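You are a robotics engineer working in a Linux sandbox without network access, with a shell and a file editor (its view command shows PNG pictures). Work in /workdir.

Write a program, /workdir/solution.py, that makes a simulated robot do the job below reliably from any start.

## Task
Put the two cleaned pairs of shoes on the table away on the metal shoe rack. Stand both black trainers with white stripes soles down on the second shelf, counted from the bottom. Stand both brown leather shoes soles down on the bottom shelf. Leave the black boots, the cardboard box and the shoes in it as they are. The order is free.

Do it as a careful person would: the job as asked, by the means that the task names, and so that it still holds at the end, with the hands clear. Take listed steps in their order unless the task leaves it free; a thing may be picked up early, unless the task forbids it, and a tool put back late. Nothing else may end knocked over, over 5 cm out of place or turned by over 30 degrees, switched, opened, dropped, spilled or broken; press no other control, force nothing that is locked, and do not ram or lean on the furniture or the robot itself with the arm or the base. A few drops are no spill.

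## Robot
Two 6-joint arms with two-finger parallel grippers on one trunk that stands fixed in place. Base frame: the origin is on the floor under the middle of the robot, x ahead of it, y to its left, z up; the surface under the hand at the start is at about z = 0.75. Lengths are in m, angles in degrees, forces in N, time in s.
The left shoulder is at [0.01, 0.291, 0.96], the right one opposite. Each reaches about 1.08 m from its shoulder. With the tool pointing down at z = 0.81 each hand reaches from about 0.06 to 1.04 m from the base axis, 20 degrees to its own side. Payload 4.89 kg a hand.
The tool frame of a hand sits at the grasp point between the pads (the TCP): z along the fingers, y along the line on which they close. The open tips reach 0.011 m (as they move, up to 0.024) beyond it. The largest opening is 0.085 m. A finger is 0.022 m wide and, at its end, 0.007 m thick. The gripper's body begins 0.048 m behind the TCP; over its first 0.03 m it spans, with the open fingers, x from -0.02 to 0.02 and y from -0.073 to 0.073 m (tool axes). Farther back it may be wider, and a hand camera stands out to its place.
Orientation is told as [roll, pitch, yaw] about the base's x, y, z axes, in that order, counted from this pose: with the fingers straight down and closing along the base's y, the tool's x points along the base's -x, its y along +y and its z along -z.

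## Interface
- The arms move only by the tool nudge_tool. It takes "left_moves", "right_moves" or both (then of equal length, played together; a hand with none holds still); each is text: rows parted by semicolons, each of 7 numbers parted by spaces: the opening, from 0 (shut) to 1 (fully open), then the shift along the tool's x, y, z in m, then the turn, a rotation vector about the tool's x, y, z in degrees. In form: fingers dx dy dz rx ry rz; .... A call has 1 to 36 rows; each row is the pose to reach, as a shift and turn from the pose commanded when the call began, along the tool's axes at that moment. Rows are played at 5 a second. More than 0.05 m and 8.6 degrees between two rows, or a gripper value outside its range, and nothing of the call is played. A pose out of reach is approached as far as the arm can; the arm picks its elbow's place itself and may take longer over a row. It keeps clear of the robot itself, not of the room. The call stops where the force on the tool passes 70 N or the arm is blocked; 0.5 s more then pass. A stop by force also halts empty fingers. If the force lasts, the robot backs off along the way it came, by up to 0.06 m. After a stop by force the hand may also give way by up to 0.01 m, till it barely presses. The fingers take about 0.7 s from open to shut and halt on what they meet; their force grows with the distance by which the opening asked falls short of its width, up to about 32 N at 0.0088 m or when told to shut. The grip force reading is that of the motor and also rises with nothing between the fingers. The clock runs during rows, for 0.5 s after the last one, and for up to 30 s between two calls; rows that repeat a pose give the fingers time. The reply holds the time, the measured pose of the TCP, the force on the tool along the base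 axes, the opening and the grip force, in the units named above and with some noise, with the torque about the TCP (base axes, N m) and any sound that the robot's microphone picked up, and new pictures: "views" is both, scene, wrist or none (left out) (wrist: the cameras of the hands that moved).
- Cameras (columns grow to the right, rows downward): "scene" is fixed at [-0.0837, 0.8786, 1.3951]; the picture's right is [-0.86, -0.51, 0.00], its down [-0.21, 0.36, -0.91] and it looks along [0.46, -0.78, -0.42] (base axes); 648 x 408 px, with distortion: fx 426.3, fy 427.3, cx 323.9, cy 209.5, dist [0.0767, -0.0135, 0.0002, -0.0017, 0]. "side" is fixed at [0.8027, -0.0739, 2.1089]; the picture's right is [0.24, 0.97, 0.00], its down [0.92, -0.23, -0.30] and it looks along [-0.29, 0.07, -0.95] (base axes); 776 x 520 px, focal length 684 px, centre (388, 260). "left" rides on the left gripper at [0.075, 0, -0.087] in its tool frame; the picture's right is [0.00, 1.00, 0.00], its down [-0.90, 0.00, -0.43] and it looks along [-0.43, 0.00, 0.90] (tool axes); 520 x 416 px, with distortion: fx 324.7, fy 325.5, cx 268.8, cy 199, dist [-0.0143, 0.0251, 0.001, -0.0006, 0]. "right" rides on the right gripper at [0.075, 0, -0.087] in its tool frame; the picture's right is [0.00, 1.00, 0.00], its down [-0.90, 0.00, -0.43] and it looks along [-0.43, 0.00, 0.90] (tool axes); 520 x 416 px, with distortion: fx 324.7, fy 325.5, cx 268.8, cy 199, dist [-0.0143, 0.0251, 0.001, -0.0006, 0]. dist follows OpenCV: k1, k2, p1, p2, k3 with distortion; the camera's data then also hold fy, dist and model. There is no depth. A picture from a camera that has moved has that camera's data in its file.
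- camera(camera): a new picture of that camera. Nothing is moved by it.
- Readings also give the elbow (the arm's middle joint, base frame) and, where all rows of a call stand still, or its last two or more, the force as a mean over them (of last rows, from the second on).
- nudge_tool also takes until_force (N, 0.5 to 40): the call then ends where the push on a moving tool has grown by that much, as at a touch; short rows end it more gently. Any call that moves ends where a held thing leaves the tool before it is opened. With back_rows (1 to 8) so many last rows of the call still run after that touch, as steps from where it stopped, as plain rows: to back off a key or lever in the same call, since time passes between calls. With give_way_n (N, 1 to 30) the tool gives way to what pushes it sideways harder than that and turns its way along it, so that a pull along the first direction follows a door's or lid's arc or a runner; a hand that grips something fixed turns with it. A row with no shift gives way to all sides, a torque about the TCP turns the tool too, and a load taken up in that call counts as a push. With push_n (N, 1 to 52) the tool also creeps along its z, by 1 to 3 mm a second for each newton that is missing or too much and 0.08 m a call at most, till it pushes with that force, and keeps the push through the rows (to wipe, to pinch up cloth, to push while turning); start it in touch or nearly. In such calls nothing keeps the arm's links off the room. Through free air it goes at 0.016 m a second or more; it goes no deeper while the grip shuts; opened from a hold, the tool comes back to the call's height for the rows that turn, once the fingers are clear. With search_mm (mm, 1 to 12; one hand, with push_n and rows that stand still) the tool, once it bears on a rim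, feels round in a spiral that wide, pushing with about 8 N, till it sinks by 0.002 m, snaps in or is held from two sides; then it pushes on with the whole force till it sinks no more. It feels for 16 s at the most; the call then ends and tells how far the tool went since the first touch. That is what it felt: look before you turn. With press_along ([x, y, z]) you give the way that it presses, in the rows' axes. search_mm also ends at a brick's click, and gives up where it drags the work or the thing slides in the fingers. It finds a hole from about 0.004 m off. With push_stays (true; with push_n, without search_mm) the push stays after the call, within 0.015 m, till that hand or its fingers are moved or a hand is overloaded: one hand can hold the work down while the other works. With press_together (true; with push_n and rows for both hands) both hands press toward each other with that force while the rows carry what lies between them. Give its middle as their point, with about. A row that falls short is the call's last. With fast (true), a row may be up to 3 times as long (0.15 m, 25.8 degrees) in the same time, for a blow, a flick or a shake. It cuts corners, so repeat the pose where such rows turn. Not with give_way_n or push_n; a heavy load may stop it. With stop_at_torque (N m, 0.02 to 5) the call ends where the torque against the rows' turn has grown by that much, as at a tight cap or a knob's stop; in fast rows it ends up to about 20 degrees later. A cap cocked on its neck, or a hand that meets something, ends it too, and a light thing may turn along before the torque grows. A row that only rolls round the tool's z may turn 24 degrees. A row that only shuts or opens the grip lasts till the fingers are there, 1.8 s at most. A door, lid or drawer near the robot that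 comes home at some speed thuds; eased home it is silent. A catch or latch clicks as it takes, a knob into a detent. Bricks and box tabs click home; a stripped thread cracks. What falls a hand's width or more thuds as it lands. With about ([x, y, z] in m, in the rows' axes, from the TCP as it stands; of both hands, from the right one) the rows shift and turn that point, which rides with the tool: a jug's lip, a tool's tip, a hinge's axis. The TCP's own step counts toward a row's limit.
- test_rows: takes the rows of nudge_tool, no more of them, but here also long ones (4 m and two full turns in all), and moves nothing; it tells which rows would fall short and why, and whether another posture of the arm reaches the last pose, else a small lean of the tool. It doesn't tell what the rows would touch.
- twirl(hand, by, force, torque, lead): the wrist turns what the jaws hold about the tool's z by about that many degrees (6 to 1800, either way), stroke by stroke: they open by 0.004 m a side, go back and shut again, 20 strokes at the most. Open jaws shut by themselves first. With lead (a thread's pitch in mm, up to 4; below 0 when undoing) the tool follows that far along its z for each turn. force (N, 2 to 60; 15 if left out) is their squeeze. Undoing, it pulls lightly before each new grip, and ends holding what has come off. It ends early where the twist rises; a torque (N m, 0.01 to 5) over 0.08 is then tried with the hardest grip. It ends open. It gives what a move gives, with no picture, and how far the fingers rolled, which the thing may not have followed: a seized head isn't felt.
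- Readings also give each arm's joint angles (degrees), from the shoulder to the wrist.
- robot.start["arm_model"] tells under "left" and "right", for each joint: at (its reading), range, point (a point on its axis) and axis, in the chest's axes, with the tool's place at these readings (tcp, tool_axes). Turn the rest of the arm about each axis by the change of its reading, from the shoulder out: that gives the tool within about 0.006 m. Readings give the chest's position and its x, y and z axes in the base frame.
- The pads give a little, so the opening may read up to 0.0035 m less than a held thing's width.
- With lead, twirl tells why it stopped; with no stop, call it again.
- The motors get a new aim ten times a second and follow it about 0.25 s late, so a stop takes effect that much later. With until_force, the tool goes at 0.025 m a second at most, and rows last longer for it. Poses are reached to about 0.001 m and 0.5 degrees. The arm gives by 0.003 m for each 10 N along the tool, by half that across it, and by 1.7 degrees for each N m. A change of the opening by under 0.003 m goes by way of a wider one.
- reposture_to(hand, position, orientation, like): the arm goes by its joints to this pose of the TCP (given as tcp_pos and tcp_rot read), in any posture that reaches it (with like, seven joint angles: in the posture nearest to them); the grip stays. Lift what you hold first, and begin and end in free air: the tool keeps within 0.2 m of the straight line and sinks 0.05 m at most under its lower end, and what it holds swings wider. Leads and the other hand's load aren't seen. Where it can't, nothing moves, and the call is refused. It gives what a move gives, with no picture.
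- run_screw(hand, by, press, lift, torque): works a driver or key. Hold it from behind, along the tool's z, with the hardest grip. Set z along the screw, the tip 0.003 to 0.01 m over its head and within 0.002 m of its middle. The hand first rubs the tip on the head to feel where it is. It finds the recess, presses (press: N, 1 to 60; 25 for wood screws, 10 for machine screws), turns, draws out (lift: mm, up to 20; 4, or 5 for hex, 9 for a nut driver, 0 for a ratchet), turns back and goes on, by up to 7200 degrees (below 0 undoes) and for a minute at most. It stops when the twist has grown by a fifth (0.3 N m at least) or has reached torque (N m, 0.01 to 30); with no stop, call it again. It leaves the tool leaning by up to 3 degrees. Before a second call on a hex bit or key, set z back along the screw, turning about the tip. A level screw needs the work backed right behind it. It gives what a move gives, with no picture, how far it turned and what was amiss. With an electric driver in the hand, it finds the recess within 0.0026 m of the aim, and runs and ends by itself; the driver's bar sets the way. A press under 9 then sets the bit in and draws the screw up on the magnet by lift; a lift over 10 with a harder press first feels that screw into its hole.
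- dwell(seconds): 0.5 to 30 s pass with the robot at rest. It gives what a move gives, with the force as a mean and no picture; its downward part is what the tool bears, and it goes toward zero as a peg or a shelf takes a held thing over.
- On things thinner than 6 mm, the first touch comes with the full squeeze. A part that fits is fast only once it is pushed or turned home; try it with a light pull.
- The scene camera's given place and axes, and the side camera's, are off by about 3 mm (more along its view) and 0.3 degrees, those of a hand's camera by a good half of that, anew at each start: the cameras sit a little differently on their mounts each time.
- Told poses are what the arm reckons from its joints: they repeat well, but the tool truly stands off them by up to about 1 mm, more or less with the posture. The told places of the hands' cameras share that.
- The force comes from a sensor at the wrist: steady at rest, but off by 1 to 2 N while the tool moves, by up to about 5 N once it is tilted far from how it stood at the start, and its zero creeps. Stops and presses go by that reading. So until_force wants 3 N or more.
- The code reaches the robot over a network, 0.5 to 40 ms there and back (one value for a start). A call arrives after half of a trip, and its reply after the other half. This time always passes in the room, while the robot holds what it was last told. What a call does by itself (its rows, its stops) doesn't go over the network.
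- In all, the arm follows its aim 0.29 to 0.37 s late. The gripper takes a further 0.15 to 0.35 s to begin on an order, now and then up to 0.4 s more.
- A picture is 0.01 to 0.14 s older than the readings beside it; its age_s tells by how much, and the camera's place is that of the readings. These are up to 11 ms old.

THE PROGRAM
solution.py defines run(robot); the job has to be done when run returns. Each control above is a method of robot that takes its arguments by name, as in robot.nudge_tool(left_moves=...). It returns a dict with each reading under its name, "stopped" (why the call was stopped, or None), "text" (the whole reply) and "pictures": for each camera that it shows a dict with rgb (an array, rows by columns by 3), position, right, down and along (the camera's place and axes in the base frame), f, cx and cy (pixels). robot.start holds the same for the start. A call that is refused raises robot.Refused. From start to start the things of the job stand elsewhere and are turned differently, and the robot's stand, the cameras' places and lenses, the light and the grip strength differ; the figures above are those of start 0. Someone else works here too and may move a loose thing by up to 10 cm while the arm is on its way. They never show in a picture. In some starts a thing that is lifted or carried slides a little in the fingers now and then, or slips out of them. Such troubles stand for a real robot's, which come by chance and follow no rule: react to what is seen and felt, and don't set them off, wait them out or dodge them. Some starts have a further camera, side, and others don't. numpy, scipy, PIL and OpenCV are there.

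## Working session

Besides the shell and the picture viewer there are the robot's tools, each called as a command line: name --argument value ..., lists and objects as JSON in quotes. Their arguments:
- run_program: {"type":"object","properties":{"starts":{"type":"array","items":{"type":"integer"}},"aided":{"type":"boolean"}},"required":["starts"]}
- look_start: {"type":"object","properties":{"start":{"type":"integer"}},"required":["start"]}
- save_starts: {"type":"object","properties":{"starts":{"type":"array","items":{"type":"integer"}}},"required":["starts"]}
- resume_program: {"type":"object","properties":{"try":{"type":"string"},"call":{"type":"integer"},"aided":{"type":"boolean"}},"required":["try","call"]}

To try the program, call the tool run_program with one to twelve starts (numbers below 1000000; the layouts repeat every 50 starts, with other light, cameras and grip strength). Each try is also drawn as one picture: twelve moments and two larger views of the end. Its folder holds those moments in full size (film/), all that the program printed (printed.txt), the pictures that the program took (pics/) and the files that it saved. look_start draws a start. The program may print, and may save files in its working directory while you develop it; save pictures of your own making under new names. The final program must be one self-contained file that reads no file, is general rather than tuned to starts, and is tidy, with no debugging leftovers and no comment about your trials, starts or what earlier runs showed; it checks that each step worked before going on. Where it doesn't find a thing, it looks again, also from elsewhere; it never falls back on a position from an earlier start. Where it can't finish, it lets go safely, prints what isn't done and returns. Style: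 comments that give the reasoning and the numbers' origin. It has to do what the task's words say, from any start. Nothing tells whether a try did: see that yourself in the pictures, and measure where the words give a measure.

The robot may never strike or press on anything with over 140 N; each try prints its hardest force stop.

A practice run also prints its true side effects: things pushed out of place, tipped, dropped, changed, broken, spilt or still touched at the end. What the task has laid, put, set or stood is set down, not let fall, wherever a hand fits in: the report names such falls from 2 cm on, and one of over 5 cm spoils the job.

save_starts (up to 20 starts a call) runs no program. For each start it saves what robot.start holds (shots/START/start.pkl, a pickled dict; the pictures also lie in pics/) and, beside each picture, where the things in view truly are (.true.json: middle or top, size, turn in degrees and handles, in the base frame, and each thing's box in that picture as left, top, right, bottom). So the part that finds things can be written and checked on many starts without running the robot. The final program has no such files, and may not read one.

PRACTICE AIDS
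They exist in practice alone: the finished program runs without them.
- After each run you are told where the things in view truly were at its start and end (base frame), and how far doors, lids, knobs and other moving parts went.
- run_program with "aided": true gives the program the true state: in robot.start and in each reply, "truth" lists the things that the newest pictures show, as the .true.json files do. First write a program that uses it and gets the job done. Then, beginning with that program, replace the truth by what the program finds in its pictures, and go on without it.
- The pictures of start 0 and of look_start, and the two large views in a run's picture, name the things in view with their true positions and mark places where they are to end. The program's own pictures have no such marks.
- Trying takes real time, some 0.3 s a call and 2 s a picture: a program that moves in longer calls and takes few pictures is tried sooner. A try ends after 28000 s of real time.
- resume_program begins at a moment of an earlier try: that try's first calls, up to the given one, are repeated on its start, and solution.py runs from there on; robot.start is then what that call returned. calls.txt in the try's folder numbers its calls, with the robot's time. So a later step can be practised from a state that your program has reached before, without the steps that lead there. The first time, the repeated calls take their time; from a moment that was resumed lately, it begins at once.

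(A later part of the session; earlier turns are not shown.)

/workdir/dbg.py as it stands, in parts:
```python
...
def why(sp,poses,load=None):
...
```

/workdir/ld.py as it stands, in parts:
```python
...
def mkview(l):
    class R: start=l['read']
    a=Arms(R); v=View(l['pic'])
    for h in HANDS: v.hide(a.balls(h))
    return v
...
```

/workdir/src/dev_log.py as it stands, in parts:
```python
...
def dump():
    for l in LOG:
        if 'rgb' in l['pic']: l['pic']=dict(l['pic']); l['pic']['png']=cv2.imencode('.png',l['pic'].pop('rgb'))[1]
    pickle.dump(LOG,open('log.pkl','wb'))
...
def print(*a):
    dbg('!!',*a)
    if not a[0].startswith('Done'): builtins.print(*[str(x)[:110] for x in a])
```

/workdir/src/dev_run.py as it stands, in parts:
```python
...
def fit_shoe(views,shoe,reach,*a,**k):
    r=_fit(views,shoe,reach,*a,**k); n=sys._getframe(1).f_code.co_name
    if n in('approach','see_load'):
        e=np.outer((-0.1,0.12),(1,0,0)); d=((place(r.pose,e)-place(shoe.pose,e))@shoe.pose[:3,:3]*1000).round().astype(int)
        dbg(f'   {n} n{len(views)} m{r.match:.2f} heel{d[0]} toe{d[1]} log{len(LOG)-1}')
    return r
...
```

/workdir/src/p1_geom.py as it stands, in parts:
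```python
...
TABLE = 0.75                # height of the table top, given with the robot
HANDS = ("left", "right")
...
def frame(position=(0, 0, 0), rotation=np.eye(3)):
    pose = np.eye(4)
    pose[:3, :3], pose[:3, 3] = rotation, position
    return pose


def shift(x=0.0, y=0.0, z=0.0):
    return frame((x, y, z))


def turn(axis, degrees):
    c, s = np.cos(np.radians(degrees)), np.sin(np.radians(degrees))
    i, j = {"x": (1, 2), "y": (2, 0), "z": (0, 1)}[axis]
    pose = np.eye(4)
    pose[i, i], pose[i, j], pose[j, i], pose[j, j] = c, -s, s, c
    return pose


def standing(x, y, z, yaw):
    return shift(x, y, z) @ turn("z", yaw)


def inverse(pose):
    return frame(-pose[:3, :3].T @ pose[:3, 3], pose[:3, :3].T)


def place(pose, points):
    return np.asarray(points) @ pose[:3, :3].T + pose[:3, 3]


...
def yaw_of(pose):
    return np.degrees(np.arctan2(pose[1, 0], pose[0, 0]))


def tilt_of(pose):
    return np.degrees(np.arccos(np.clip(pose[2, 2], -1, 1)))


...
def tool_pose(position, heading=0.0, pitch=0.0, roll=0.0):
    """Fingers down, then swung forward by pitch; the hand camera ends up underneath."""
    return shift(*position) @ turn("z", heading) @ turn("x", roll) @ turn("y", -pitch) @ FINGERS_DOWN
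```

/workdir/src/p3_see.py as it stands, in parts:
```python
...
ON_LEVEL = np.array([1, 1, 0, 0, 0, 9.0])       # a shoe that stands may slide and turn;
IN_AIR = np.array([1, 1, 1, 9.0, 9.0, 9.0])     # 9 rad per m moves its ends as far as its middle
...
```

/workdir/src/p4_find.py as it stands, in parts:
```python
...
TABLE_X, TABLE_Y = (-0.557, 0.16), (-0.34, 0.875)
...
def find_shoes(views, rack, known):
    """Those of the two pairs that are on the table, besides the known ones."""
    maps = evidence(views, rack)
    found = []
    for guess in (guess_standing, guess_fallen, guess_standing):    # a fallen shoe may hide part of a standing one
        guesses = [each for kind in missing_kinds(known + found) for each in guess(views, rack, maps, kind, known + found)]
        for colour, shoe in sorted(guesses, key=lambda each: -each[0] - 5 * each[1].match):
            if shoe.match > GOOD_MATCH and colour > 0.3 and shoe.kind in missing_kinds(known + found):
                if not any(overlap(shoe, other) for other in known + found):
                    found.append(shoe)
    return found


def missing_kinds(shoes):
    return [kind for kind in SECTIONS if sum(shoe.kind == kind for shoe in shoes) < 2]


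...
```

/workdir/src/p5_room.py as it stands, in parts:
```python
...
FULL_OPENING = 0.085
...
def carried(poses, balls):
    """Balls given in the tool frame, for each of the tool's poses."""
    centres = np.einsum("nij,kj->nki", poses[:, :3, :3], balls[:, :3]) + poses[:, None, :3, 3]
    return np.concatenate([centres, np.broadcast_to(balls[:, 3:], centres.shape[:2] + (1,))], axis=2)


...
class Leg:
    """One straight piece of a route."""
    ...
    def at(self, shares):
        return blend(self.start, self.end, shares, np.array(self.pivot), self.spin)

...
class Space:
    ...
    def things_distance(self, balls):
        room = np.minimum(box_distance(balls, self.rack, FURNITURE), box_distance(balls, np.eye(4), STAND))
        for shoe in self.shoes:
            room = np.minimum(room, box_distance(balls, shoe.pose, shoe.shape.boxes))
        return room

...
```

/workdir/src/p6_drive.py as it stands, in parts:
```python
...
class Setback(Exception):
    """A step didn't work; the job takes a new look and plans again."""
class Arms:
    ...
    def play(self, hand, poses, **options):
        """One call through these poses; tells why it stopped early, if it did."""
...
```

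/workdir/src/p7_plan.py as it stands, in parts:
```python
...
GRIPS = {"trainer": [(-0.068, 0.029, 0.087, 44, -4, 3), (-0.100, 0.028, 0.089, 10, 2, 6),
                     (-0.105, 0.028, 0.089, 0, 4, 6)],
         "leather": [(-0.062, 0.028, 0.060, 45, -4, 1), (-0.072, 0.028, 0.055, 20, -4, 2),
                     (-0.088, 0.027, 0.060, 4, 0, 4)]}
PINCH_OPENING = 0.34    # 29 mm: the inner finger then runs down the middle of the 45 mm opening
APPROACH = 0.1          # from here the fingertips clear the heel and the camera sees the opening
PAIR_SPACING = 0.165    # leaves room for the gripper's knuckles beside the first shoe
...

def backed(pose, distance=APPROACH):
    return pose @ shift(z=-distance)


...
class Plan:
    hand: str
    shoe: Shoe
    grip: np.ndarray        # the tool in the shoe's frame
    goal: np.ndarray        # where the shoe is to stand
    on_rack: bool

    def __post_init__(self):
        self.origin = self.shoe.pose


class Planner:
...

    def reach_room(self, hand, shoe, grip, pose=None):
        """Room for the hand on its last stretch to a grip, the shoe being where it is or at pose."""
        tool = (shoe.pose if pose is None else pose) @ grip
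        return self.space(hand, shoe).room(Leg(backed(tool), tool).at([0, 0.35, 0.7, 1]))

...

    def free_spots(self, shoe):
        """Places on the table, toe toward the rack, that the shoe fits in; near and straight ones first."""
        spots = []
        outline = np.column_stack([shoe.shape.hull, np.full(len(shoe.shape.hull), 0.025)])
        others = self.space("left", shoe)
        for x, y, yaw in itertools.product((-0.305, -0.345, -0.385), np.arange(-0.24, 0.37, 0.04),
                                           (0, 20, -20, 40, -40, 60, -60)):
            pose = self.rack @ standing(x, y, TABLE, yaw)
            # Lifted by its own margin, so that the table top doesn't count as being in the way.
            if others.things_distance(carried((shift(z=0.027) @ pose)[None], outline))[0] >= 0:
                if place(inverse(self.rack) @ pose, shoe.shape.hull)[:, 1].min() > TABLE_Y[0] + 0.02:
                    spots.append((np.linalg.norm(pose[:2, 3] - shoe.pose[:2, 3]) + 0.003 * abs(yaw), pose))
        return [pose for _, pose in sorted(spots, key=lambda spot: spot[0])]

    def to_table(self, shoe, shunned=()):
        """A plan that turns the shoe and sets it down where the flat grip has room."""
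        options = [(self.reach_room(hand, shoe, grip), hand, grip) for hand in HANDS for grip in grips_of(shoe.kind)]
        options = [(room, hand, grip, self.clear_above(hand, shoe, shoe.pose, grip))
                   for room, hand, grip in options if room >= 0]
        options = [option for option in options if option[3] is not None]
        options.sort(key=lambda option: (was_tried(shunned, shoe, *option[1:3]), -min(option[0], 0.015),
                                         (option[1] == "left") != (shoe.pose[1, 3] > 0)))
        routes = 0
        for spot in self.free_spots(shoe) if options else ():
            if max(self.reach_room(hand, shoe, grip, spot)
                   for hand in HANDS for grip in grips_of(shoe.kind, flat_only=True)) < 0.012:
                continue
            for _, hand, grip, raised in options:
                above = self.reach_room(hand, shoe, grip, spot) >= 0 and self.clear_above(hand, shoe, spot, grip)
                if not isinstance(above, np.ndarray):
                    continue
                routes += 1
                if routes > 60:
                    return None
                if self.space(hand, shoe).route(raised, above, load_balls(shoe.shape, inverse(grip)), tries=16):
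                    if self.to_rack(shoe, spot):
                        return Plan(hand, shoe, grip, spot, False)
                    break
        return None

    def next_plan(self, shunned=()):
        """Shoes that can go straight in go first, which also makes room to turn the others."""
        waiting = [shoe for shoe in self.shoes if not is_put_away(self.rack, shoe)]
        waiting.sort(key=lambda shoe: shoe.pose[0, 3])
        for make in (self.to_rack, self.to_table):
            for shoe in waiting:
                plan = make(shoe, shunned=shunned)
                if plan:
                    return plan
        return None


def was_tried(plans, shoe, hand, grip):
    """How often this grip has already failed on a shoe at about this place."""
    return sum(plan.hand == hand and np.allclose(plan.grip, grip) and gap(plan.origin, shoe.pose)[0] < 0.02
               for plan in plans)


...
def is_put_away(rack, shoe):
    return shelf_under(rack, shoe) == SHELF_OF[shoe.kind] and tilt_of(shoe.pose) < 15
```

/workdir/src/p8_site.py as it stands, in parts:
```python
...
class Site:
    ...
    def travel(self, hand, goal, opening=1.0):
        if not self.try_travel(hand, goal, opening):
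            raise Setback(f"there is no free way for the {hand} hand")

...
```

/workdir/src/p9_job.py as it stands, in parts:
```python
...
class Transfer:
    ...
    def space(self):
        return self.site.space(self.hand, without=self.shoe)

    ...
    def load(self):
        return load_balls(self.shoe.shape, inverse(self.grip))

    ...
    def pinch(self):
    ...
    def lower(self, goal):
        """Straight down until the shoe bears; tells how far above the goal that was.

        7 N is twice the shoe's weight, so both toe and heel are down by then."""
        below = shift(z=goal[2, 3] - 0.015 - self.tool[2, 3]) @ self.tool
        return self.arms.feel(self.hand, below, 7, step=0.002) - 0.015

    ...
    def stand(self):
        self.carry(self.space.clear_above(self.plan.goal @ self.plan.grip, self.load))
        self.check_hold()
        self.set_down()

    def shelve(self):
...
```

```bash
cd /workdir && cat src/p9_job.py src/dev_log.py src/dev_run.py src/dev_drop.py ld.py st.py plantest.py dbg.py
```

```text
# --------------------------------------------------------------------------
# Moving one shoe
# --------------------------------------------------------------------------

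EMPTY = 0.003       # a pinched collar reads 8 to 17 mm, empty fingers nothing


class Transfer:
    """Carries out one plan. Whatever goes wrong, it ends with the hand empty and free."""

    def __init__(self, site, plan, second_go):
        self.site, self.arms, self.plan = site, site.arms, plan
        self.hand, self.shoe, self.grip = plan.hand, plan.shoe, plan.grip
        self.second_go = second_go      # the shoe was doubted here before, and then found here again
        self.home = None                # the tool's pose where it took the shoe
        self.entry = None               # the tool's pose in front of the rack, while it is farther in
        self.width = 0.0

    @property
    def tool(self):
        return self.arms.pose(self.hand)

    @property
    def space(self):
        return self.site.space(self.hand, without=self.shoe)

    @property
    def load(self):
        return load_balls(self.shoe.shape, inverse(self.grip))

    def carry_out(self):
        self.approach()
        try:
            self.pinch()
            self.lift()
            if self.plan.on_rack:
                self.shelve()
            else:
                self.stand()
        except Setback:
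            if self.home is not None and self.arms.width(self.hand) > EMPTY:
                self.put_back()
            raise
        finally:
            self.let_go()
        if self.plan.on_rack:
            self.push_home()

    def approach(self):
        """Go to 10 cm before the grip and see from there that the shoe is still in its place."""
        self.site.park(OTHER[self.hand])
        self.site.travel(self.hand, backed(self.shoe.pose @ self.grip), PINCH_OPENING)
        view = self.arms.view(self.hand)
        # From so near, a shoe in its place scores 0.43 or more and one that has been moved mostly under 0.36.
        if fit_shoe([view], self.shoe, 0.004).match < 0.38 and not self.second_go:
            raise Setback("the shoe is no longer where it was seen")
        others = [shoe for shoe in self.site.shoes if shoe is not self.shoe]
        self.shoe.pose = fit_shoe(self.site.views + [view], self.shoe, 0.004, others=others).pose

    def pinch(self):
        goal = self.shoe.pose @ self.grip
        self.arms.move(self.hand, backed(goal, 0.075))
        # A knuckle may come to rest on the heel 1 cm early; the pads are 4 cm long, so that will do.
        if self.arms.feel(self.hand, goal, 6, step=0.005) > 0.014:
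            raise Setback("the fingers met something above the collar")
        if self.arms.readings["stopped"]:
            self.arms.move(self.hand, backed(self.tool, 0.003))
        self.arms.set_fingers(self.hand, 0.0)
        self.width = self.arms.width(self.hand)
        if not 0.004 < self.width < 0.022:
            raise Setback("the fingers didn't close on the collar")
        self.home, self.grip = self.tool, inverse(self.shoe.pose) @ self.tool

    def lift(self):
        raised = self.space.clear_above(self.tool, self.load)
        self.arms.move(self.hand, shift(z=0.1) @ self.tool if raised is None else raised, step=0.025)
        self.check_hold()

    def carry(self, goal):
        legs = None if goal is None else self.space.route(self.tool, goal, self.load)
        if legs is None:
            raise Setback("there is no free way for the shoe")
        self.arms.follow(self.hand, legs, step=0.035, angle=6.5)

    def see_load(self):
        """How the shoe really hangs, seen from the side by the other hand; None if that can't be told."""
        self.shoe.pose = self.tool @ inverse(self.grip)
        side = 1 if self.hand == "left" else -1
        views = self.site.look(OTHER[self.hand], self.shoe.middle,
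                               [(side * heading, elevation, distance) for distance in (0.38, 0.46)
                                for elevation in (40, 55, 70) for heading in (75, 55, 35)])
        self.site.park(OTHER[self.hand])
        seen = fit_shoe(views, self.shoe, 0.03, IN_AIR)
        return seen if seen.match > GOOD_MATCH else None

    def check_hold(self, closely=False):
        """The collar's thickness varies, so a slide mostly changes the opening; a picture tells how far it went."""
        width, self.width = self.width, self.arms.width(self.hand)
        changed = abs(width - self.width) > 0.001
        if self.width > EMPTY and (closely or changed):
            seen = self.see_load()
            if seen:
                ends = np.outer((-0.1, 0.12), (1, 0, 0))
                heel, toe = place(seen.pose, ends) - place(self.shoe.pose, ends)
                # The way into the rack leaves this much room under the heel and about the toe.
                if heel[2] < -0.012 or np.linalg.norm(toe) > 0.03:
                    self.grip = inverse(seen.pose) @ self.tool
                    raise Setback("the shoe has slid in the fingers")
            elif changed or not self.second_go:
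                raise Setback("the shoe doesn't hang as it should")
        if self.arms.width(self.hand) < EMPTY:
            raise Setback("the shoe has slipped out")

    def lower(self, goal):
        """Straight down until the shoe bears; tells how far above the goal that was.

        7 N is twice the shoe's weight, so both toe and heel are down by then."""
        below = shift(z=goal[2, 3] - 0.015 - self.tool[2, 3]) @ self.tool
        return self.arms.feel(self.hand, below, 7, step=0.002) - 0.015

    def set_down(self):
        early = self.lower(self.plan.goal @ self.grip)
        if self.arms.width(self.hand) < EMPTY:
            raise Setback("the shoe has slipped out")
        if early > 0.03:        # more than it can slide in the fingers
            raise Setback("the shoe came down on something")
        x, y = (self.tool @ inverse(self.grip))[:2, 3]
        self.shoe.pose = standing(x, y, self.plan.goal[2, 3], yaw_of(self.plan.goal))

    def stand(self):
        self.carry(self.space.clear_above(self.plan.goal @ self.plan.grip, self.load))
        self.check_hold()
        self.set_down()

    def shelve(self):
        depth, y = (inverse(self.site.rack) @ self.plan.goal)[:2, 3]
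        entry, nearly, above = (pose @ self.grip for pose in insertion(self.site.rack, self.shoe.shape, depth, y))
        self.carry(entry)
        self.check_hold(closely=True)
        self.entry = entry
        short = self.arms.feel(self.hand, nearly, 9, step=0.007)
        if short < 0.012:
            short = self.arms.feel(self.hand, above, 9)
        if 0.006 < short < 0.04:
            # A shoe that has sagged meets the rods early, but it can still go on level.
            self.arms.move(self.hand, shift(z=0.004) @ self.tool)
            short = self.arms.feel(self.hand, shift(z=self.tool[2, 3] - above[2, 3]) @ above, 9)
        if short > 0.015:
            raise Setback("the shoe caught on the rack")
        self.set_down()

    def put_back(self):
        """Return the shoe to where it stood; if no free way is known, feel the way there."""
        if self.entry is not None:
            self.arms.feel(self.hand, shift(z=0.004) @ self.tool, 9)
            self.arms.feel(self.hand, self.entry, 15)
        try:
            self.carry(self.space.clear_above(self.home, self.load))
        except Setback:
            if self.arms.width(self.hand) > EMPTY:
                self.arms.feel(self.hand, shift(z=max(0.1, self.tool[2, 3] - self.home[2, 3])) @ self.home, 12)
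        if self.arms.width(self.hand) > EMPTY:
            self.lower(self.home)
        self.shoe.pose = self.plan.origin

    def let_go(self):
        """Open, and leave the shoe the way the fingers came, or upward if there is no room for that."""
        self.arms.set_fingers(self.hand, PINCH_OPENING)
        ways = [backed(self.tool), shift(z=0.08) @ self.tool, backed(self.tool, 0.05)]
        self.arms.move(self.hand, max(ways, key=lambda way: min(self.space.room(way), -0.005)), step=0.02)

    def push_home(self):
        """Slide the shoe the last 3 cm, until its heel is flush with the rack's front."""
        rack = self.site.rack
        x, y, z = place(inverse(rack) @ self.shoe.pose, (-self.shoe.shape.length / 2, 0, 0))
        # At this pitch the fingertips reach 20 mm ahead of the TCP and meet the heel just above its sole.
        start, end = (rack @ tool_pose((tip - 0.02, y, z + 0.04), 0, 42) for tip in (x - 0.03, SHELF_FRONT))
        if x < SHELF_FRONT - 0.008 and self.site.try_travel(self.hand, start, 0.25):
            short = self.arms.feel(self.hand, end, 12)
            self.shoe.pose = self.shoe.pose @ shift(x=max(0, SHELF_FRONT - x - short))
            self.arms.move(self.hand, backed(shift(x=-0.02) @ self.tool, 0.02))


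# --------------------------------------------------------------------------
# The job
# --------------------------------------------------------------------------

ROUNDS = 24     # four shoes need four to eight moves; the rest is for setbacks


def put_shoes_away(site):
    failed, idle = [], 0
    for _ in range(ROUNDS):
        plan = None
        try:
            site.survey()
            if sum(is_put_away(site.rack, shoe) and shoe.match > 0 for shoe in site.shoes) == 4:
                return
            plan = Planner(site.rack, site.shoes).next_plan(failed)
            if plan is None:
                idle += 1
                if idle == 2:
                    return
                continue
            second_go = any(gap(other.origin, plan.origin)[0] < 0.01 for other in failed)
            Transfer(site, plan, second_go).carry_out()
        except Setback as setback:
            print(f"Setback: {setback}.")
            failed += [plan] if plan else []


def run(robot):
    site = Site(robot)
    try:
        if site.locate_rack():
            put_shoes_away(site)
        else:
            print("The shoe rack wasn't found.")
        for hand in HANDS:
            site.try_travel(hand, PARKED[hand])
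    except Setback as setback:
        print(f"Setback: {setback}.")
    for kind, name in (("trainer", "trainers are on the second"), ("leather", "leather shoes are on the bottom")):
        count = sum(shoe.kind == kind and is_put_away(site.rack, shoe) and shoe.match > 0 for shoe in site.shoes)
        print(f"{'Done' if count == 2 else 'Not done'}: {count} of 2 {name} shelf.")


import pickle, time, os, sys, builtins
LOG=[]
_ARMS=[]
def _logged(self,camera):
    r=self.robot.camera(camera=camera)
    f=sys._getframe(1)
    while f.f_code.co_name in('look','<listcomp>'): f=f.f_back
    LOG.append(dict(tag=f.f_code.co_name,cam=camera,pic=r['pictures'][camera],truth=r.get('truth'),read={k:v for k,v in self.readings.items() if k not in('pictures','truth','arm_model')}))
    o=f.f_locals.get('self')
    if isinstance(o,Transfer): LOG[-1].update(expect=o.shoe.pose,kind=o.shoe.kind,foot=o.shoe.shape.foot)
    o=getattr(o,'site',o)
    if isinstance(o,Site): LOG[-1].update(rack=o.rack,shoes=[(s.kind,s.shape.foot,s.pose) for s in o.shoes])
    view=View(r['pictures'][camera])
    for hand in HANDS: view.hide(self.balls(hand))
    return view
Arms.view=_logged
def dump():
    for l in LOG:
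        if 'rgb' in l['pic']: l['pic']=dict(l['pic']); l['pic']['png']=cv2.imencode('.png',l['pic'].pop('rgb'))[1]
    pickle.dump(LOG,open('log.pkl','wb'))
def dbg(*a): builtins.print(*a,file=open('dbg.txt','a'))
def print(*a):
    dbg('!!',*a)
    if not a[0].startswith('Done'): builtins.print(*[str(x)[:110] for x in a])
def _sh(s,rack):
    p=inverse(rack)@s.pose
    return f'{s.kind[0]}{s.shape.foot:+d}({p[0,3]*1000:.0f},{p[1,3]*1000:.0f},{p[2,3]*1000:.0f}|{yaw_of(p):.0f}'+(f' tilt{tilt_of(p):.0f}' if tilt_of(p)>3 else '')+f' m{s.match:.2f})'
def _wrap(cls,name,after=None,before=None):
    f=getattr(cls,name)
    def g(self,*a,**k):
        if before: before(self,*a,**k)
        r=f(self,*a,**k)
        if after: after(self,r,*a,**k)
        return r
    setattr(cls,name,g)
_wrap(Site,'locate_rack',lambda s,r: dbg('rack',s.rack[:2,3].round(3),round(yaw_of(s.rack),1)))
_wrap(Site,'survey',lambda s,r: dbg(f'survey t{s.arms.readings["time"]} log{len(LOG)}',*[_sh(x,s.rack) for x in s.shoes]))
_wrap(Transfer,'carry_out',before=lambda s: dbg('plan',s.hand,_sh(s.shoe,s.site.rack),s.grip[:3,3].round(3),'RACK' if s.plan.on_rack else 'table',_sh(Shoe(s.shoe.shape,s.plan.goal),s.site.rack),'2nd' if s.second_go else ''))
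_wrap(Arms,'feel',lambda s,r,hand,goal,force,step=0: dbg(f'   feel {sys._getframe(2).f_code.co_name} short{r*1000:.0f} w{s.width(hand)*1000:.1f} t{s.readings["time"]}',(s.readings['stopped'] or '')[:30]))
_wrap(Transfer,'pinch',lambda s,r: dbg(f'   closed w{s.width*1000:.1f} g{s.arms.readings[s.hand+"_grip_force"]}'))
_wrap(Transfer,'check_hold',before=lambda s,closely=False: dbg(f'   hold w{s.arms.width(s.hand)*1000:.1f}'))
_wrap(Transfer,'put_back',before=lambda s: dbg(f'   PUT BACK t{s.arms.readings["time"]}'))
_fit=fit_shoe
def fit_shoe(views,shoe,reach,*a,**k):
    r=_fit(views,shoe,reach,*a,**k); n=sys._getframe(1).f_code.co_name
    if n in('approach','see_load'):
        e=np.outer((-0.1,0.12),(1,0,0)); d=((place(r.pose,e)-place(shoe.pose,e))@shoe.pose[:3,:3]*1000).round().astype(int)
        dbg(f'   {n} n{len(views)} m{r.match:.2f} heel{d[0]} toe{d[1]} log{len(LOG)-1}')
    return r
_run=run
def run(robot):
    T={}; t0=time.time(); c0=time.process_time()
    for n in('camera','nudge_tool'):
        def g(f=getattr(robot,n),n=n,**k):
            t=time.time()
            try: return f(**k)
            finally: T[n]=T.get(n,0)+time.time()-t
        setattr(robot,n,g)
    try: _run(robot)
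    finally: dbg('wall',round(time.time()-t0),'cpu',round(time.process_time()-c0),{k:round(v) for k,v in T.items()},'pics',len(LOG)); dump()
KIND={'black trainer':'trainer','leather shoe':'leather'}
def put_shoes_away(site):
    rng=np.random.default_rng(int(site.arms.readings['left_tcp_pos'][0]*1e4)); n=0; failed=[]
    def shelve(self):
        depth,y=(inverse(site.rack)@self.plan.goal)[:2,3]
        entry=insertion(site.rack,self.shoe.shape,depth,y)[0]@self.grip
        back=shift(x=-rng.choice([0,.05]))@entry
        self.carry(back if self.space.room(back,self.load)>0 else entry)
        dbg('DROP',self.shoe.kind,(inverse(site.rack)@self.tool@inverse(self.grip))[:3,3].round(2))
        self.arms.set_fingers(self.hand,(self.arms.width(self.hand)+.001)/.085); site.arms.robot.dwell(seconds=1)
        self.arms.set_fingers(self.hand,.3); site.arms.robot.dwell(seconds=1)
        self.home=None; raise Setback('dropped')
    Transfer.shelve=shelve
    for k in range(6):
        site.views=site.table_views()
        T=list({tuple(t['centre']):t for l in LOG[-4:] for t in l['truth'] if t['name'] in KIND}.values())
        dbg('TRUTH',*[f"{KIND[t['name']][0]}{(place(inverse(site.rack),t['centre'])*1000).round()} yaw{t['yaw']} tilt{t['tilt']};" for t in T])
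        site.shoes=[Shoe(SHAPES[KIND[t['name']],1],standing(*t['centre'][:2],TABLE,t['yaw']),1 if t['tilt']<5 else 0) for t in T]
        if k==5: break
        P=Planner(site.rack,site.shoes); plan=None
        for s in sorted((s for s in site.shoes if s.match),key=lambda s:(s.kind!=('trainer' if k!=2 else 'leather'),rng.random())):
            plan=plan or P.to_rack(s)
        if not plan: break
        try: Transfer(site,plan,True).carry_out()
        except Setback as e: pass
import glob,json,pickle
for _f in sorted(glob.glob('/workdir/src/p[0-9]*.py')): exec(compile(open(_f).read(),_f,'exec'),globals())
from viz import save,mont,gam,load,rect
def truth(i):
    T={}
    for f in glob.glob(f'/workdir/shots/{i}/pics/*.true.json'):
        for t in json.load(open(f))['things']: T[(t['name'],tuple(t.get('centre',t.get('top'))))]=t
    return list(T.values())
def overlay(v,items,scale=2,crop=True,g=0.6):
    im=cv2.resize(gam(v.rgb,g),None,fx=scale,fy=scale,interpolation=cv2.INTER_CUBIC)
    import copy; w=copy.copy(v); w.focal=v.focal*scale; w.centre=(v.centre+0.5)*scale-0.5; w.size=im.shape[:2]
    allm=np.zeros(w.size,bool)
    for sh,pose in items:
        idx=w.render(sh,pose); lab=np.where(idx>=0,sh.parts[idx],0); allm|=idx>=0
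        e=(lab!=np.roll(lab,1,0))|(lab!=np.roll(lab,1,1)); im[e]=im[e]*0.4+np.array([0,150,0])
    if crop and allm.any():
        ys,xs=np.nonzero(allm); cy,cx=(ys.min()+ys.max())//2,(xs.min()+xs.max())//2; n=max(np.ptp(ys),np.ptp(xs))+40
        im=cv2.resize(cv2.getRectSubPix(im,(int(n),int(n)),(float(cx),float(cy))),(480,480),interpolation=cv2.INTER_AREA)
    return im
def load(r):
    L=pickle.load(open(glob.glob(f'/workdir/runs/{r}*/log.pkl')[0],'rb'))
    for l in L:
        if 'png' in l['pic']: l['pic']['rgb']=cv2.imdecode(l['pic'].pop('png'),1)
    return L
def mkview(l):
    class R: start=l['read']
    a=Arms(R); v=View(l['pic'])
    for h in HANDS: v.hide(a.balls(h))
    return v
KIND={'black trainer':'trainer','leather shoe':'leather'}
def true_shoes(truth):
    return [(Shoe(SHAPES[KIND[t['name']],1],standing(t['centre'][0],t['centre'][1],t['centre'][2]-t['size'][2]/2+(0.003 if 'trainer' in t['name'] and 0 else 0),t['yaw'])),t) for t in truth or [] if t['name'] in KIND]
def true_rack(L): return shift(*[t for l in L for t in l['truth'] if t['name']=='bottom rack shelf'][0]['top'][:2])
RUNS=['008_start0','008_start1']+[f'009_start{i}' for i in range(2,8)]
import sys,glob,re
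for d in sorted(glob.glob(f'/workdir/runs/{sys.argv[1]}_*')):
    T=open(d+'/dbg.txt').read().splitlines()
    g=lambda p:[m for l in T for m in re.findall(p,l)]
    print(d.split('/')[-1],'pinch',','.join(g(r'pinch short(\d+)')),'| w',','.join(g(r'closed w(\d+)')),'g',g(r' g(\d+)')[:1],'| appr',min(g(r'approach n1 m([\d.]+)')),'| load',min(g(r'see_load n\d m([\d.]+)')),'| down',','.join(g(r'lower short(\d+)')),'| in',max(map(int,g(r'shelve short(\d+)'))),'| push',max(map(int,g(r'push_home short(\d+)'))),'| min m',min(m for l in T if l.startswith('survey') for m in re.findall(r' m([\d.]+)',l)))
from ld import *
import time,sys
for i in range(int(sys.argv[1]),30,2):
    T=truth(i); rack=shift(*[t for t in T if 'top' in t][0]['top'][:2])
    shoes=[Shoe(SHAPES[KIND[t['name']],1],standing(*t['centre'][:2],TABLE,t['yaw'])) for t in T if t['name'] in KIND]
    out=[];t0=time.time()
    for k in range(12):
        p=Planner(rack,shoes).next_plan()
        if not p: break
        g=inverse(rack)@p.goal
        out.append(f'{p.shoe.kind[0]}{yaw_of(p.shoe.pose):.0f}{p.hand[0].upper()}'+(f'>[{g[0,3]*1000:.0f},{g[1,3]*100:.0f}]' if p.on_rack else f'~{yaw_of(g):.0f}(P{180-tilt_of(p.grip):.0f})'))
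        p.shoe.pose=p.goal if not p.on_rack else shift(-.15+p.shoe.shape.length/2-g[0,3])@p.goal
    print(i,'OK ' if all(is_put_away(rack,s) for s in shoes) else 'BAD',f'{time.time()-t0:.0f}s',' '.join(out),flush=True)
from ld import *
def why(sp,poses,load=None):
    poses=np.reshape(poses,(-1,4,4)); j,arm=posture(sp.hand,poses)
    bad=~((j>JOINT_RANGE[:,0])&(j<JOINT_RANGE[:,1]))
    if bad.any(): return f'joint {j[bad.any(1)][0].round()}'
    held=hand_balls(sp.opening)+(0,0,0,HAND_MARGIN); nh=len(held)
    hb=held if load is None else np.vstack([held,load]); held=carried(poses,hb)
    mv=np.concatenate([arm[:,3:]+(0,0,0,ARM_MARGIN),held],1); na=arm.shape[1]-3
    res=[]
    def nm(k): return f'arm{k+3}' if k<na else ('hand' if k-na<nh else 'load')+str(hb[k-na,:3].round(3))
    for name,pose,B in [('F',sp.rack,FURNITURE),('S',np.eye(4),STAND)]+[(s.kind,s.pose,s.shape.boxes) for s in sp.shoes]:
        for i in range(len(B)):
            d=box_distance(mv[:,:,None],pose,B[i:i+1]).min(0); res.append((round(d.min(),3),f'{name}{i}',nm(d.argmin())))
    res.append((round(ball_distance(held,arm[:,:INNER_ARM]).min()-0.015,3),'self',''))
    res.append((round(ball_distance(mv,sp.other_arm[None]).min()-0.025,3),'other',''))
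    return [f'{a} {b} {c}' for a,b,c in sorted(res)[:2]]
def world(i):
    T=truth(i); rack=shift(*[t for t in T if 'top' in t][0]['top'][:2])
    return rack,[Shoe(SHAPES[KIND[t['name']],1],standing(*t['centre'][:2],TABLE,t['yaw'])) for t in T if t['name'] in KIND]
```

```bash
cd /workdir && cp -r src bak/src_018pre
python3 - <<'E'
import re
p=open('src/p7_plan.py').read()
p=p.replace('''def backed(pose, distance=APPROACH):''','''def askew_grips(shoe):
    """Grips on the upper wall of a shoe that lies on its side, and how far each stands askew to that wall.

    In line with the wall, the gripper would be in the table. The TCP keeps 8 mm to the outside of
    the collar, which lets the outer finger go as deep as usual before its tip meets the wall."""
    side = np.sign(shoe.pose[2, 1])
    return [(tool_pose((x, side * y, z), side * angle, pitch, side * (lean - askew)) @ shift(y=side * 0.008), askew)
            for askew in (20, 35, 45) for x, y, z, pitch, angle, lean in GRIPS[shoe.kind][::-1]]


def rolling(start, goal, grip, askew):
    """Tool poses that roll a shoe up over the lower edge of its sole. The tool only begins
    to turn once the collar has come into line with the pads."""
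    side = np.sign(grip[1, 3])
    shares = np.linspace(0, 1, 32)
    return np.array([pose @ frame(grip[:3, 3]) @ turn("x", side * min(askew, share * tilt_of(start)))
                     @ frame(rotation=grip[:3, :3]) @ shift(y=-side * 0.008 * share)
                     for share, pose in zip(shares, Leg(start, goal, (0, -side * SOLE_EDGE, 0), 0).at(shares))])


def backed(pose, distance=APPROACH):''')
p=p.replace('''APPROACH = 0.1 ''','''ASKEW_OPENING = 0.5     # 42 mm: room for a wall that runs across between the fingers
SOLE_EDGE = 0.045       # from the shoe's middle line
APPROACH = 0.1 ''')
p=p.replace('''    on_rack: bool

    def __post_init__(self):
        self.origin = self.shoe.pose
''','''    on_rack: bool = False
    askew: float = 0.0      # not zero for a shoe that is to be rolled upright

    def __post_init__(self):
        self.origin = self.shoe.pose
        self.opening = ASKEW_OPENING if self.askew else PINCH_OPENING
''')
p=p.replace('''    def reach_room(self, hand, shoe, grip, pose=None):
        """Room for the hand on its last stretch to a grip, the shoe being where it is or at pose."""
        tool = (shoe.pose if pose is None else pose) @ grip
        return self.space(hand, shoe).room(''','''    def reach_room(self, hand, shoe, grip, pose=None, opening=PINCH_OPENING):
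        """Room for the hand on its last stretch to a grip, the shoe being where it is or at pose."""
        tool = (shoe.pose if pose is None else pose) @ grip
        return self.space(hand, shoe, opening).room(''')
p=p.replace('''    def free_spots(self, shoe):
        """Places on the table, toe toward the rack, that the shoe fits in; near and straight ones first."""
        spots = []
        outline = np.column_stack([shoe.shape.hull, np.full(len(shoe.shape.hull), 0.025)])
        others = self.space("left", shoe)
        for x, y, yaw in itertools.product((-0.305, -0.345, -0.385), np.arange(-0.24, 0.37, 0.04),
                                           (0, 20, -20, 40, -40, 60, -60)):
            pose = self.rack @ standing(x, y, TABLE, yaw)
            # Lifted by its own margin, so that the table top doesn't count as being in the way.
            if others.things_distance(carried((shift(z=0.027) @ pose)[None], outline))[0] >= 0:
                if place(inverse(self.rack) @ pose, shoe.shape.hull)[:, 1].min() > TABLE_Y[0] + 0.02:
                    spots.append((np.linalg.norm(pose[:2, 3] - shoe.pose[:2, 3]) + 0.003 * abs(yaw), pose))
        return [pose for _, pose in sorted(spots, key=lambda spot: spot[0])]
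''','''    def fits(self, shoe, pose, margin):
        """Whether the shoe could stand there, with its middle well on the table and a margin all round."""
        outline = np.column_stack([shoe.shape.hull, np.full(len(shoe.shape.hull), margin)])
        # Lifted by that margin, so that the table top doesn't count as being in the way.
        room = self.space("left", shoe).things_distance(carried((shift(z=margin + 0.002) @ pose)[None], outline))[0]
        x, y, _ = place(inverse(self.rack) @ pose, shoe.shape.hull).T
        return room >= 0 and x.mean() > TABLE_X[0] + 0.05 and y.min() > TABLE_Y[0] + 0.02

    def free_spots(self, shoe):
        """Places on the table, toe toward the rack, that the shoe fits in; near and straight ones first."""
        spots = []
        for x, y, yaw in itertools.product((-0.305, -0.345, -0.385), np.arange(-0.24, 0.37, 0.04),
                                           (0, 20, -20, 40, -40, 60, -60)):
            pose = self.rack @ standing(x, y, TABLE, yaw)
            if self.fits(shoe, pose, 0.025):
                spots.append((np.linalg.norm(pose[:2, 3] - shoe.pose[:2, 3]) + 0.003 * abs(yaw), pose))
        return [pose for _, pose in sorted(spots, key=lambda spot: spot[0])]
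''')
p=p.replace("return Plan(hand, shoe, grip, spot, False)","return Plan(hand, shoe, grip, spot)")
p=p.replace('''    def next_plan(self, shunned=()):
        """Shoes that can go straight in go first, which also makes room to turn the others."""
        waiting = [shoe for shoe in self.shoes if not is_put_away(self.rack, shoe)]
        waiting.sort(key=lambda shoe: shoe.pose[0, 3])
        for make in (self.to_rack, self.to_table):
            for shoe in waiting:
                plan = make(shoe, shunned=shunned)
                if plan:
                    return plan
        return None
''','''    def to_upright(self, shoe, shunned=()):
        """A plan that rolls a fallen shoe onto its sole, and draws it aside if there is no room for that."""
        options = [(hand, grip, askew) for grip, askew in askew_grips(shoe) for hand in HANDS
                   if self.reach_room(hand, shoe, grip, opening=ASKEW_OPENING) >= 0]
        options.sort(key=lambda option: was_tried(shunned, shoe, *option[:2]))
        side = np.sign(shoe.pose[2, 1])
        edge = place(shoe.pose, (0, -side * SOLE_EDGE, 0))
        for (hand, grip, askew), aside in itertools.product(options, (0, 0.04, 0.08, 0.12)):
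            goal = standing(edge[0], edge[1], TABLE, yaw_of(shoe.pose)) @ shift(y=side * (SOLE_EDGE - aside))
            way = rolling(shoe.pose, goal, grip, askew)
            if self.fits(shoe, goal, 0.008) and self.space(hand, shoe).room([*way, backed(way[-1], 0.03)]) >= 0:
                return Plan(hand, shoe, grip, goal, askew=askew)
        return None

    def next_plan(self, shunned=()):
        """A shoe that leans on another has to go before that one. Then come those
        that can go straight in, which also makes room to turn the rest."""
        waiting = [shoe for shoe in self.shoes if not is_put_away(self.rack, shoe)]
        waiting.sort(key=lambda shoe: shoe.pose[0, 3])
        upright, leaning, lying = ([shoe for shoe in waiting if low <= tilt_of(shoe.pose) < high]
                                   for low, high in ((0, 15), (15, 55), (55, 180)))
        for make, shoes in ((self.to_rack, leaning), (self.to_table, leaning), (self.to_upright, leaning + lying),
                            (self.to_rack, upright), (self.to_table, upright)):
            for shoe in shoes:
                plan = make(shoe, shunned=shunned)
                if plan:
                    return plan
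        return None
''')
open('src/p7_plan.py','w').write(p)

p=open('src/p9_job.py').read()
p=p.replace('''            self.pinch()
            self.lift()
            if self.plan.on_rack:
                self.shelve()
            else:
                self.stand()
''','''            self.pinch()
            if self.plan.askew:
                self.roll_up()
            elif self.plan.on_rack:
                self.shelve()
            else:
                self.stand()
''')
p=p.replace("self.site.travel(self.hand, backed(self.shoe.pose @ self.grip), PINCH_OPENING)","self.site.travel(self.hand, backed(self.shoe.pose @ self.grip), self.plan.opening)")
p=p.replace('''        # From so near, a shoe in its place scores 0.43 or more and one that has been moved mostly under 0.36.
        if fit_shoe([view], self.shoe, 0.004).match < 0.38 and not self.second_go:''','''        freedom = IN_AIR if tilt_of(self.shoe.pose) > 1 else ON_LEVEL
        # From so near, a shoe in its place scores 0.43 or more and one that has been moved mostly under 0.36.
        if fit_shoe([view], self.shoe, 0.004, freedom).match < 0.38 and not self.second_go:''')
p=p.replace("fit_shoe(self.site.views + [view], self.shoe, 0.004, others=others).pose","fit_shoe(self.site.views + [view], self.shoe, 0.004, freedom, others).pose")
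p=p.replace('''        if not 0.004 < self.width < 0.022:
            raise Setback("the fingers didn't close on the collar")
        self.home, self.grip = self.tool, inverse(self.shoe.pose) @ self.tool

    def lift(self):
''','''        if not 0.004 < self.width < 0.75 * FULL_OPENING * self.plan.opening:
            raise Setback("the fingers didn't close on the collar")
        self.grip = inverse(self.shoe.pose) @ self.tool

    def roll_up(self):
        way = rolling(self.shoe.pose, self.plan.goal, self.grip, self.plan.askew)
        if self.arms.play(self.hand, way[1:], until_force=20):
            raise Setback("the shoe didn't roll over")
        self.lower(way[-1])
        self.shoe.pose = self.plan.goal

    def lift(self):
        self.home = self.tool
''')
p=p.replace('''    def stand(self):
''','''    def stand(self):
        self.lift()
''')
p=p.replace('''    def shelve(self):
''','''    def shelve(self):
        self.lift()
''')
open('src/p9_job.py','w').write(p)

p=open('src/p4_find.py').read()
p=p.replace('''        guesses = [each for kind in missing_kinds(known + found) for each in guess(views, rack, maps, kind, known + found)]
''','''        others = known + found
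        guesses = [each for kind in missing_kinds(others) for each in guess(views, rack, maps, kind, others)]
''')
p=p.replace('''                    found.append(shoe)
    return found
''','''                    found.append(shoe)
    # What one tilted shoe hides of another is only known now.
    return [fit_shoe(views, shoe, 0.012, IN_AIR, [other for other in found if other is not shoe])
            if tilt_of(shoe.pose) > 1 else shoe for shoe in found]
''')
open('src/p4_find.py','w').write(p)
E
cat > t.py <<'E'
from dbg import *
import sys,time
for r in sys.argv[1:]:
    L=load(r); rack=L[-1]['rack']; V=[mkview(l) for l in L[-4:]]
    t0=time.time(); S=find_shoes(V,rack,[])
    print(r,round(time.time()-t0))
    for s in S:
        p=inverse(rack)@s.pose; print('  ',s.kind,place(inverse(rack),s.middle).round(3),round(yaw_of(p)),round(tilt_of(p)),round(s.match,2))
    pickle.dump((rack,[(s.kind,s.shape.foot,s.pose) for s in S]),open(f'/tmp/{r}.pkl','wb'))
    t0=time.time(); P=Planner(rack,S); p=P.next_plan()
    print('  plan',round(time.time()-t0),p and (p.hand,p.shoe.kind,round(tilt_of(p.shoe.pose)),p.askew,p.on_rack,p.grip[:3,3].round(3),(inverse(rack)@p.goal)[:3,3].round(3)))
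    for s in S:
        if tilt_of(s.pose)>55:
            for g,a in askew_grips(s):
                print('    ',a,g[0,3].round(3),[why(P.space(h,s,ASKEW_OPENING),Leg(backed(s.pose@g),s.pose@g).at([0,.35,.7,1])) for h in HANDS])
E
(timeout 500 python3 t.py 017_start22 017_start2/ > p0.txt 2>&1 &  timeout 500 python3 t.py 017_start29 > p1.txt 2>&1; wait); cat p0.txt p1.txt | cut -c1-220; ls runs | tail -8
```

```text
017_start22 16
   trainer [-0.377  0.236  0.814] -1 0 0.68
   leather [-0.295 -0.234  0.792] 5 0 0.63
   leather [-0.456 -0.129  0.792] 0 0 0.57
   trainer [-0.454  0.384  0.789] 23 106 0.67
  plan 0 ('right', 'leather', 0, 0.0, True, array([-0.062,  0.028,  0.06 ]), array([-0.055, -0.042,  0.871]))
     20 -0.106 [['-0.0 F0 hand[ 0.     0.048 -0.048]', '0.034 S0 hand[ 0.082  0.    -0.098]'], 'joint [ 74.  nan  nan  nan 129. 100.]']
     20 -0.1 [['0.001 F0 hand[ 0.     0.037 -0.034]', '0.016 S0 hand[ 0.082  0.    -0.098]'], 'joint [ 76.  nan  nan  nan 137.  99.]']
     20 -0.067 ['joint [-138.   71.  172.  153.   73.  -91.]', 'joint [ 79.  nan  nan  nan 166.  89.]']
     35 -0.105 [['0.011 F0 hand[ 0.     0.037 -0.034]', '0.05 S0 hand[ 0.082  0.    -0.098]'], 'joint [ 74.  nan  nan  nan 130.  87.]']
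     35 -0.1 [['0.011 F0 hand[ 0.     0.037 -0.034]', '0.036 S0 hand[ 0.082  0.    -0.098]'], 'joint [ 76.  nan  nan  nan 137.  85.]']
     35 -0.068 ['joint [-147.   nan   nan   nan   81.  -99.]', 'joint [ 79.  nan  nan  nan 163.  60.]']
     45 -0.105 [['0.011 F0 hand[0.    0.028 0.011]', '0.056 self '], 'joint [ 74.  nan  nan  nan 129.  79.]']
     45 -0.1 [['0.012 F0 hand[0.    0.028 0.011]', '0.027 self '], 'joint [ 75.  nan  nan  nan 136.  77.]']
     45 -0.068 ['joint [nan nan nan nan nan nan]', 'joint [ 78.  nan  nan  nan 159.  48.]']
Traceback (most recent call last):
  File "/workdir/t.py", line 4, in <module>
    L=load(r); rack=L[-1]['rack']; V=[mkview(l) for l in L[-4:]]
  File "/workdir/ld.py", line 21, in load
    L=pickle.load(open(glob.glob(f'/workdir/runs/{r}*/log.pkl')[0],'rb'))
                       ~~~~~~~~~~~~~~~~~~~~~~~~~~~~~~~~~~~~~~~~^^^
IndexError: list index out of range
017_start29 17
   trainer [-0.45   0.127  0.814] 13 0 0.65
   leather [-0.302 -0.225  0.792] -1 0 0.62
   leather [-0.506 -0.136  0.792] 90 0 0.59
   trainer [-0.31   0.383  0.792] -15 107 0.59
  plan 0 ('left', 'trainer', 0, 0.0, True, array([-0.068,  0.029,  0.087]), array([-0.05 ,  0.192,  1.046]))
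     20 -0.106 [['-0.064 F15 hand[ 0.082  0.    -0.098]', '-0.038 F13 arm23'], 'joint [ 57.  nan  nan  nan 108.  98.]']
     20 -0.1 [['-0.064 F15 hand[ 0.082  0.    -0.098]', '-0.026 F0 hand[ 0.     0.054 -0.068]'], 'joint [ 59.  nan  nan  nan 115.  96.]']
     20 -0.067 ['joint [-47.  45. 105.  61.  19. -88.]', 'joint [ 65.  nan  nan  nan 143.  89.]']
     35 -0.105 [['-0.035 F15 hand[ 0.082  0.    -0.098]', '-0.026 F13 arm25'], 'joint [ 58.  nan  nan  nan 109.  93.]']
     35 -0.1 [['-0.037 F15 hand[ 0.082  0.    -0.098]', '-0.001 F0 hand[ 0.     0.054 -0.068]'], 'joint [ 60.  nan  nan  nan 116.  92.]']
     35 -0.068 ['joint [-46.  37. 115.  95.  21. -69.]', 'joint [ 65.  nan  nan  nan 142.  85.]']
     45 -0.105 [['-0.019 F13 arm26', '-0.019 F15 hand[ 0.082  0.    -0.098]'], 'joint [ 58.  nan  nan  nan 109.  90.]']
     45 -0.1 [['-0.029 F15 hand[ 0.     0.018 -0.095]', '0.012 F0 hand[ 0.     0.054 -0.068]'], 'joint [ 60.  nan  nan  nan 116.  89.]']
     45 -0.068 ['joint [-42.  36. 121. 125.  22. -52.]', 'joint [ 64.  nan  nan  nan 142.  83.]']
016_start11
016_start12
016_start13
016_start23
016_start9
017_start2
017_start22
017_start29
```

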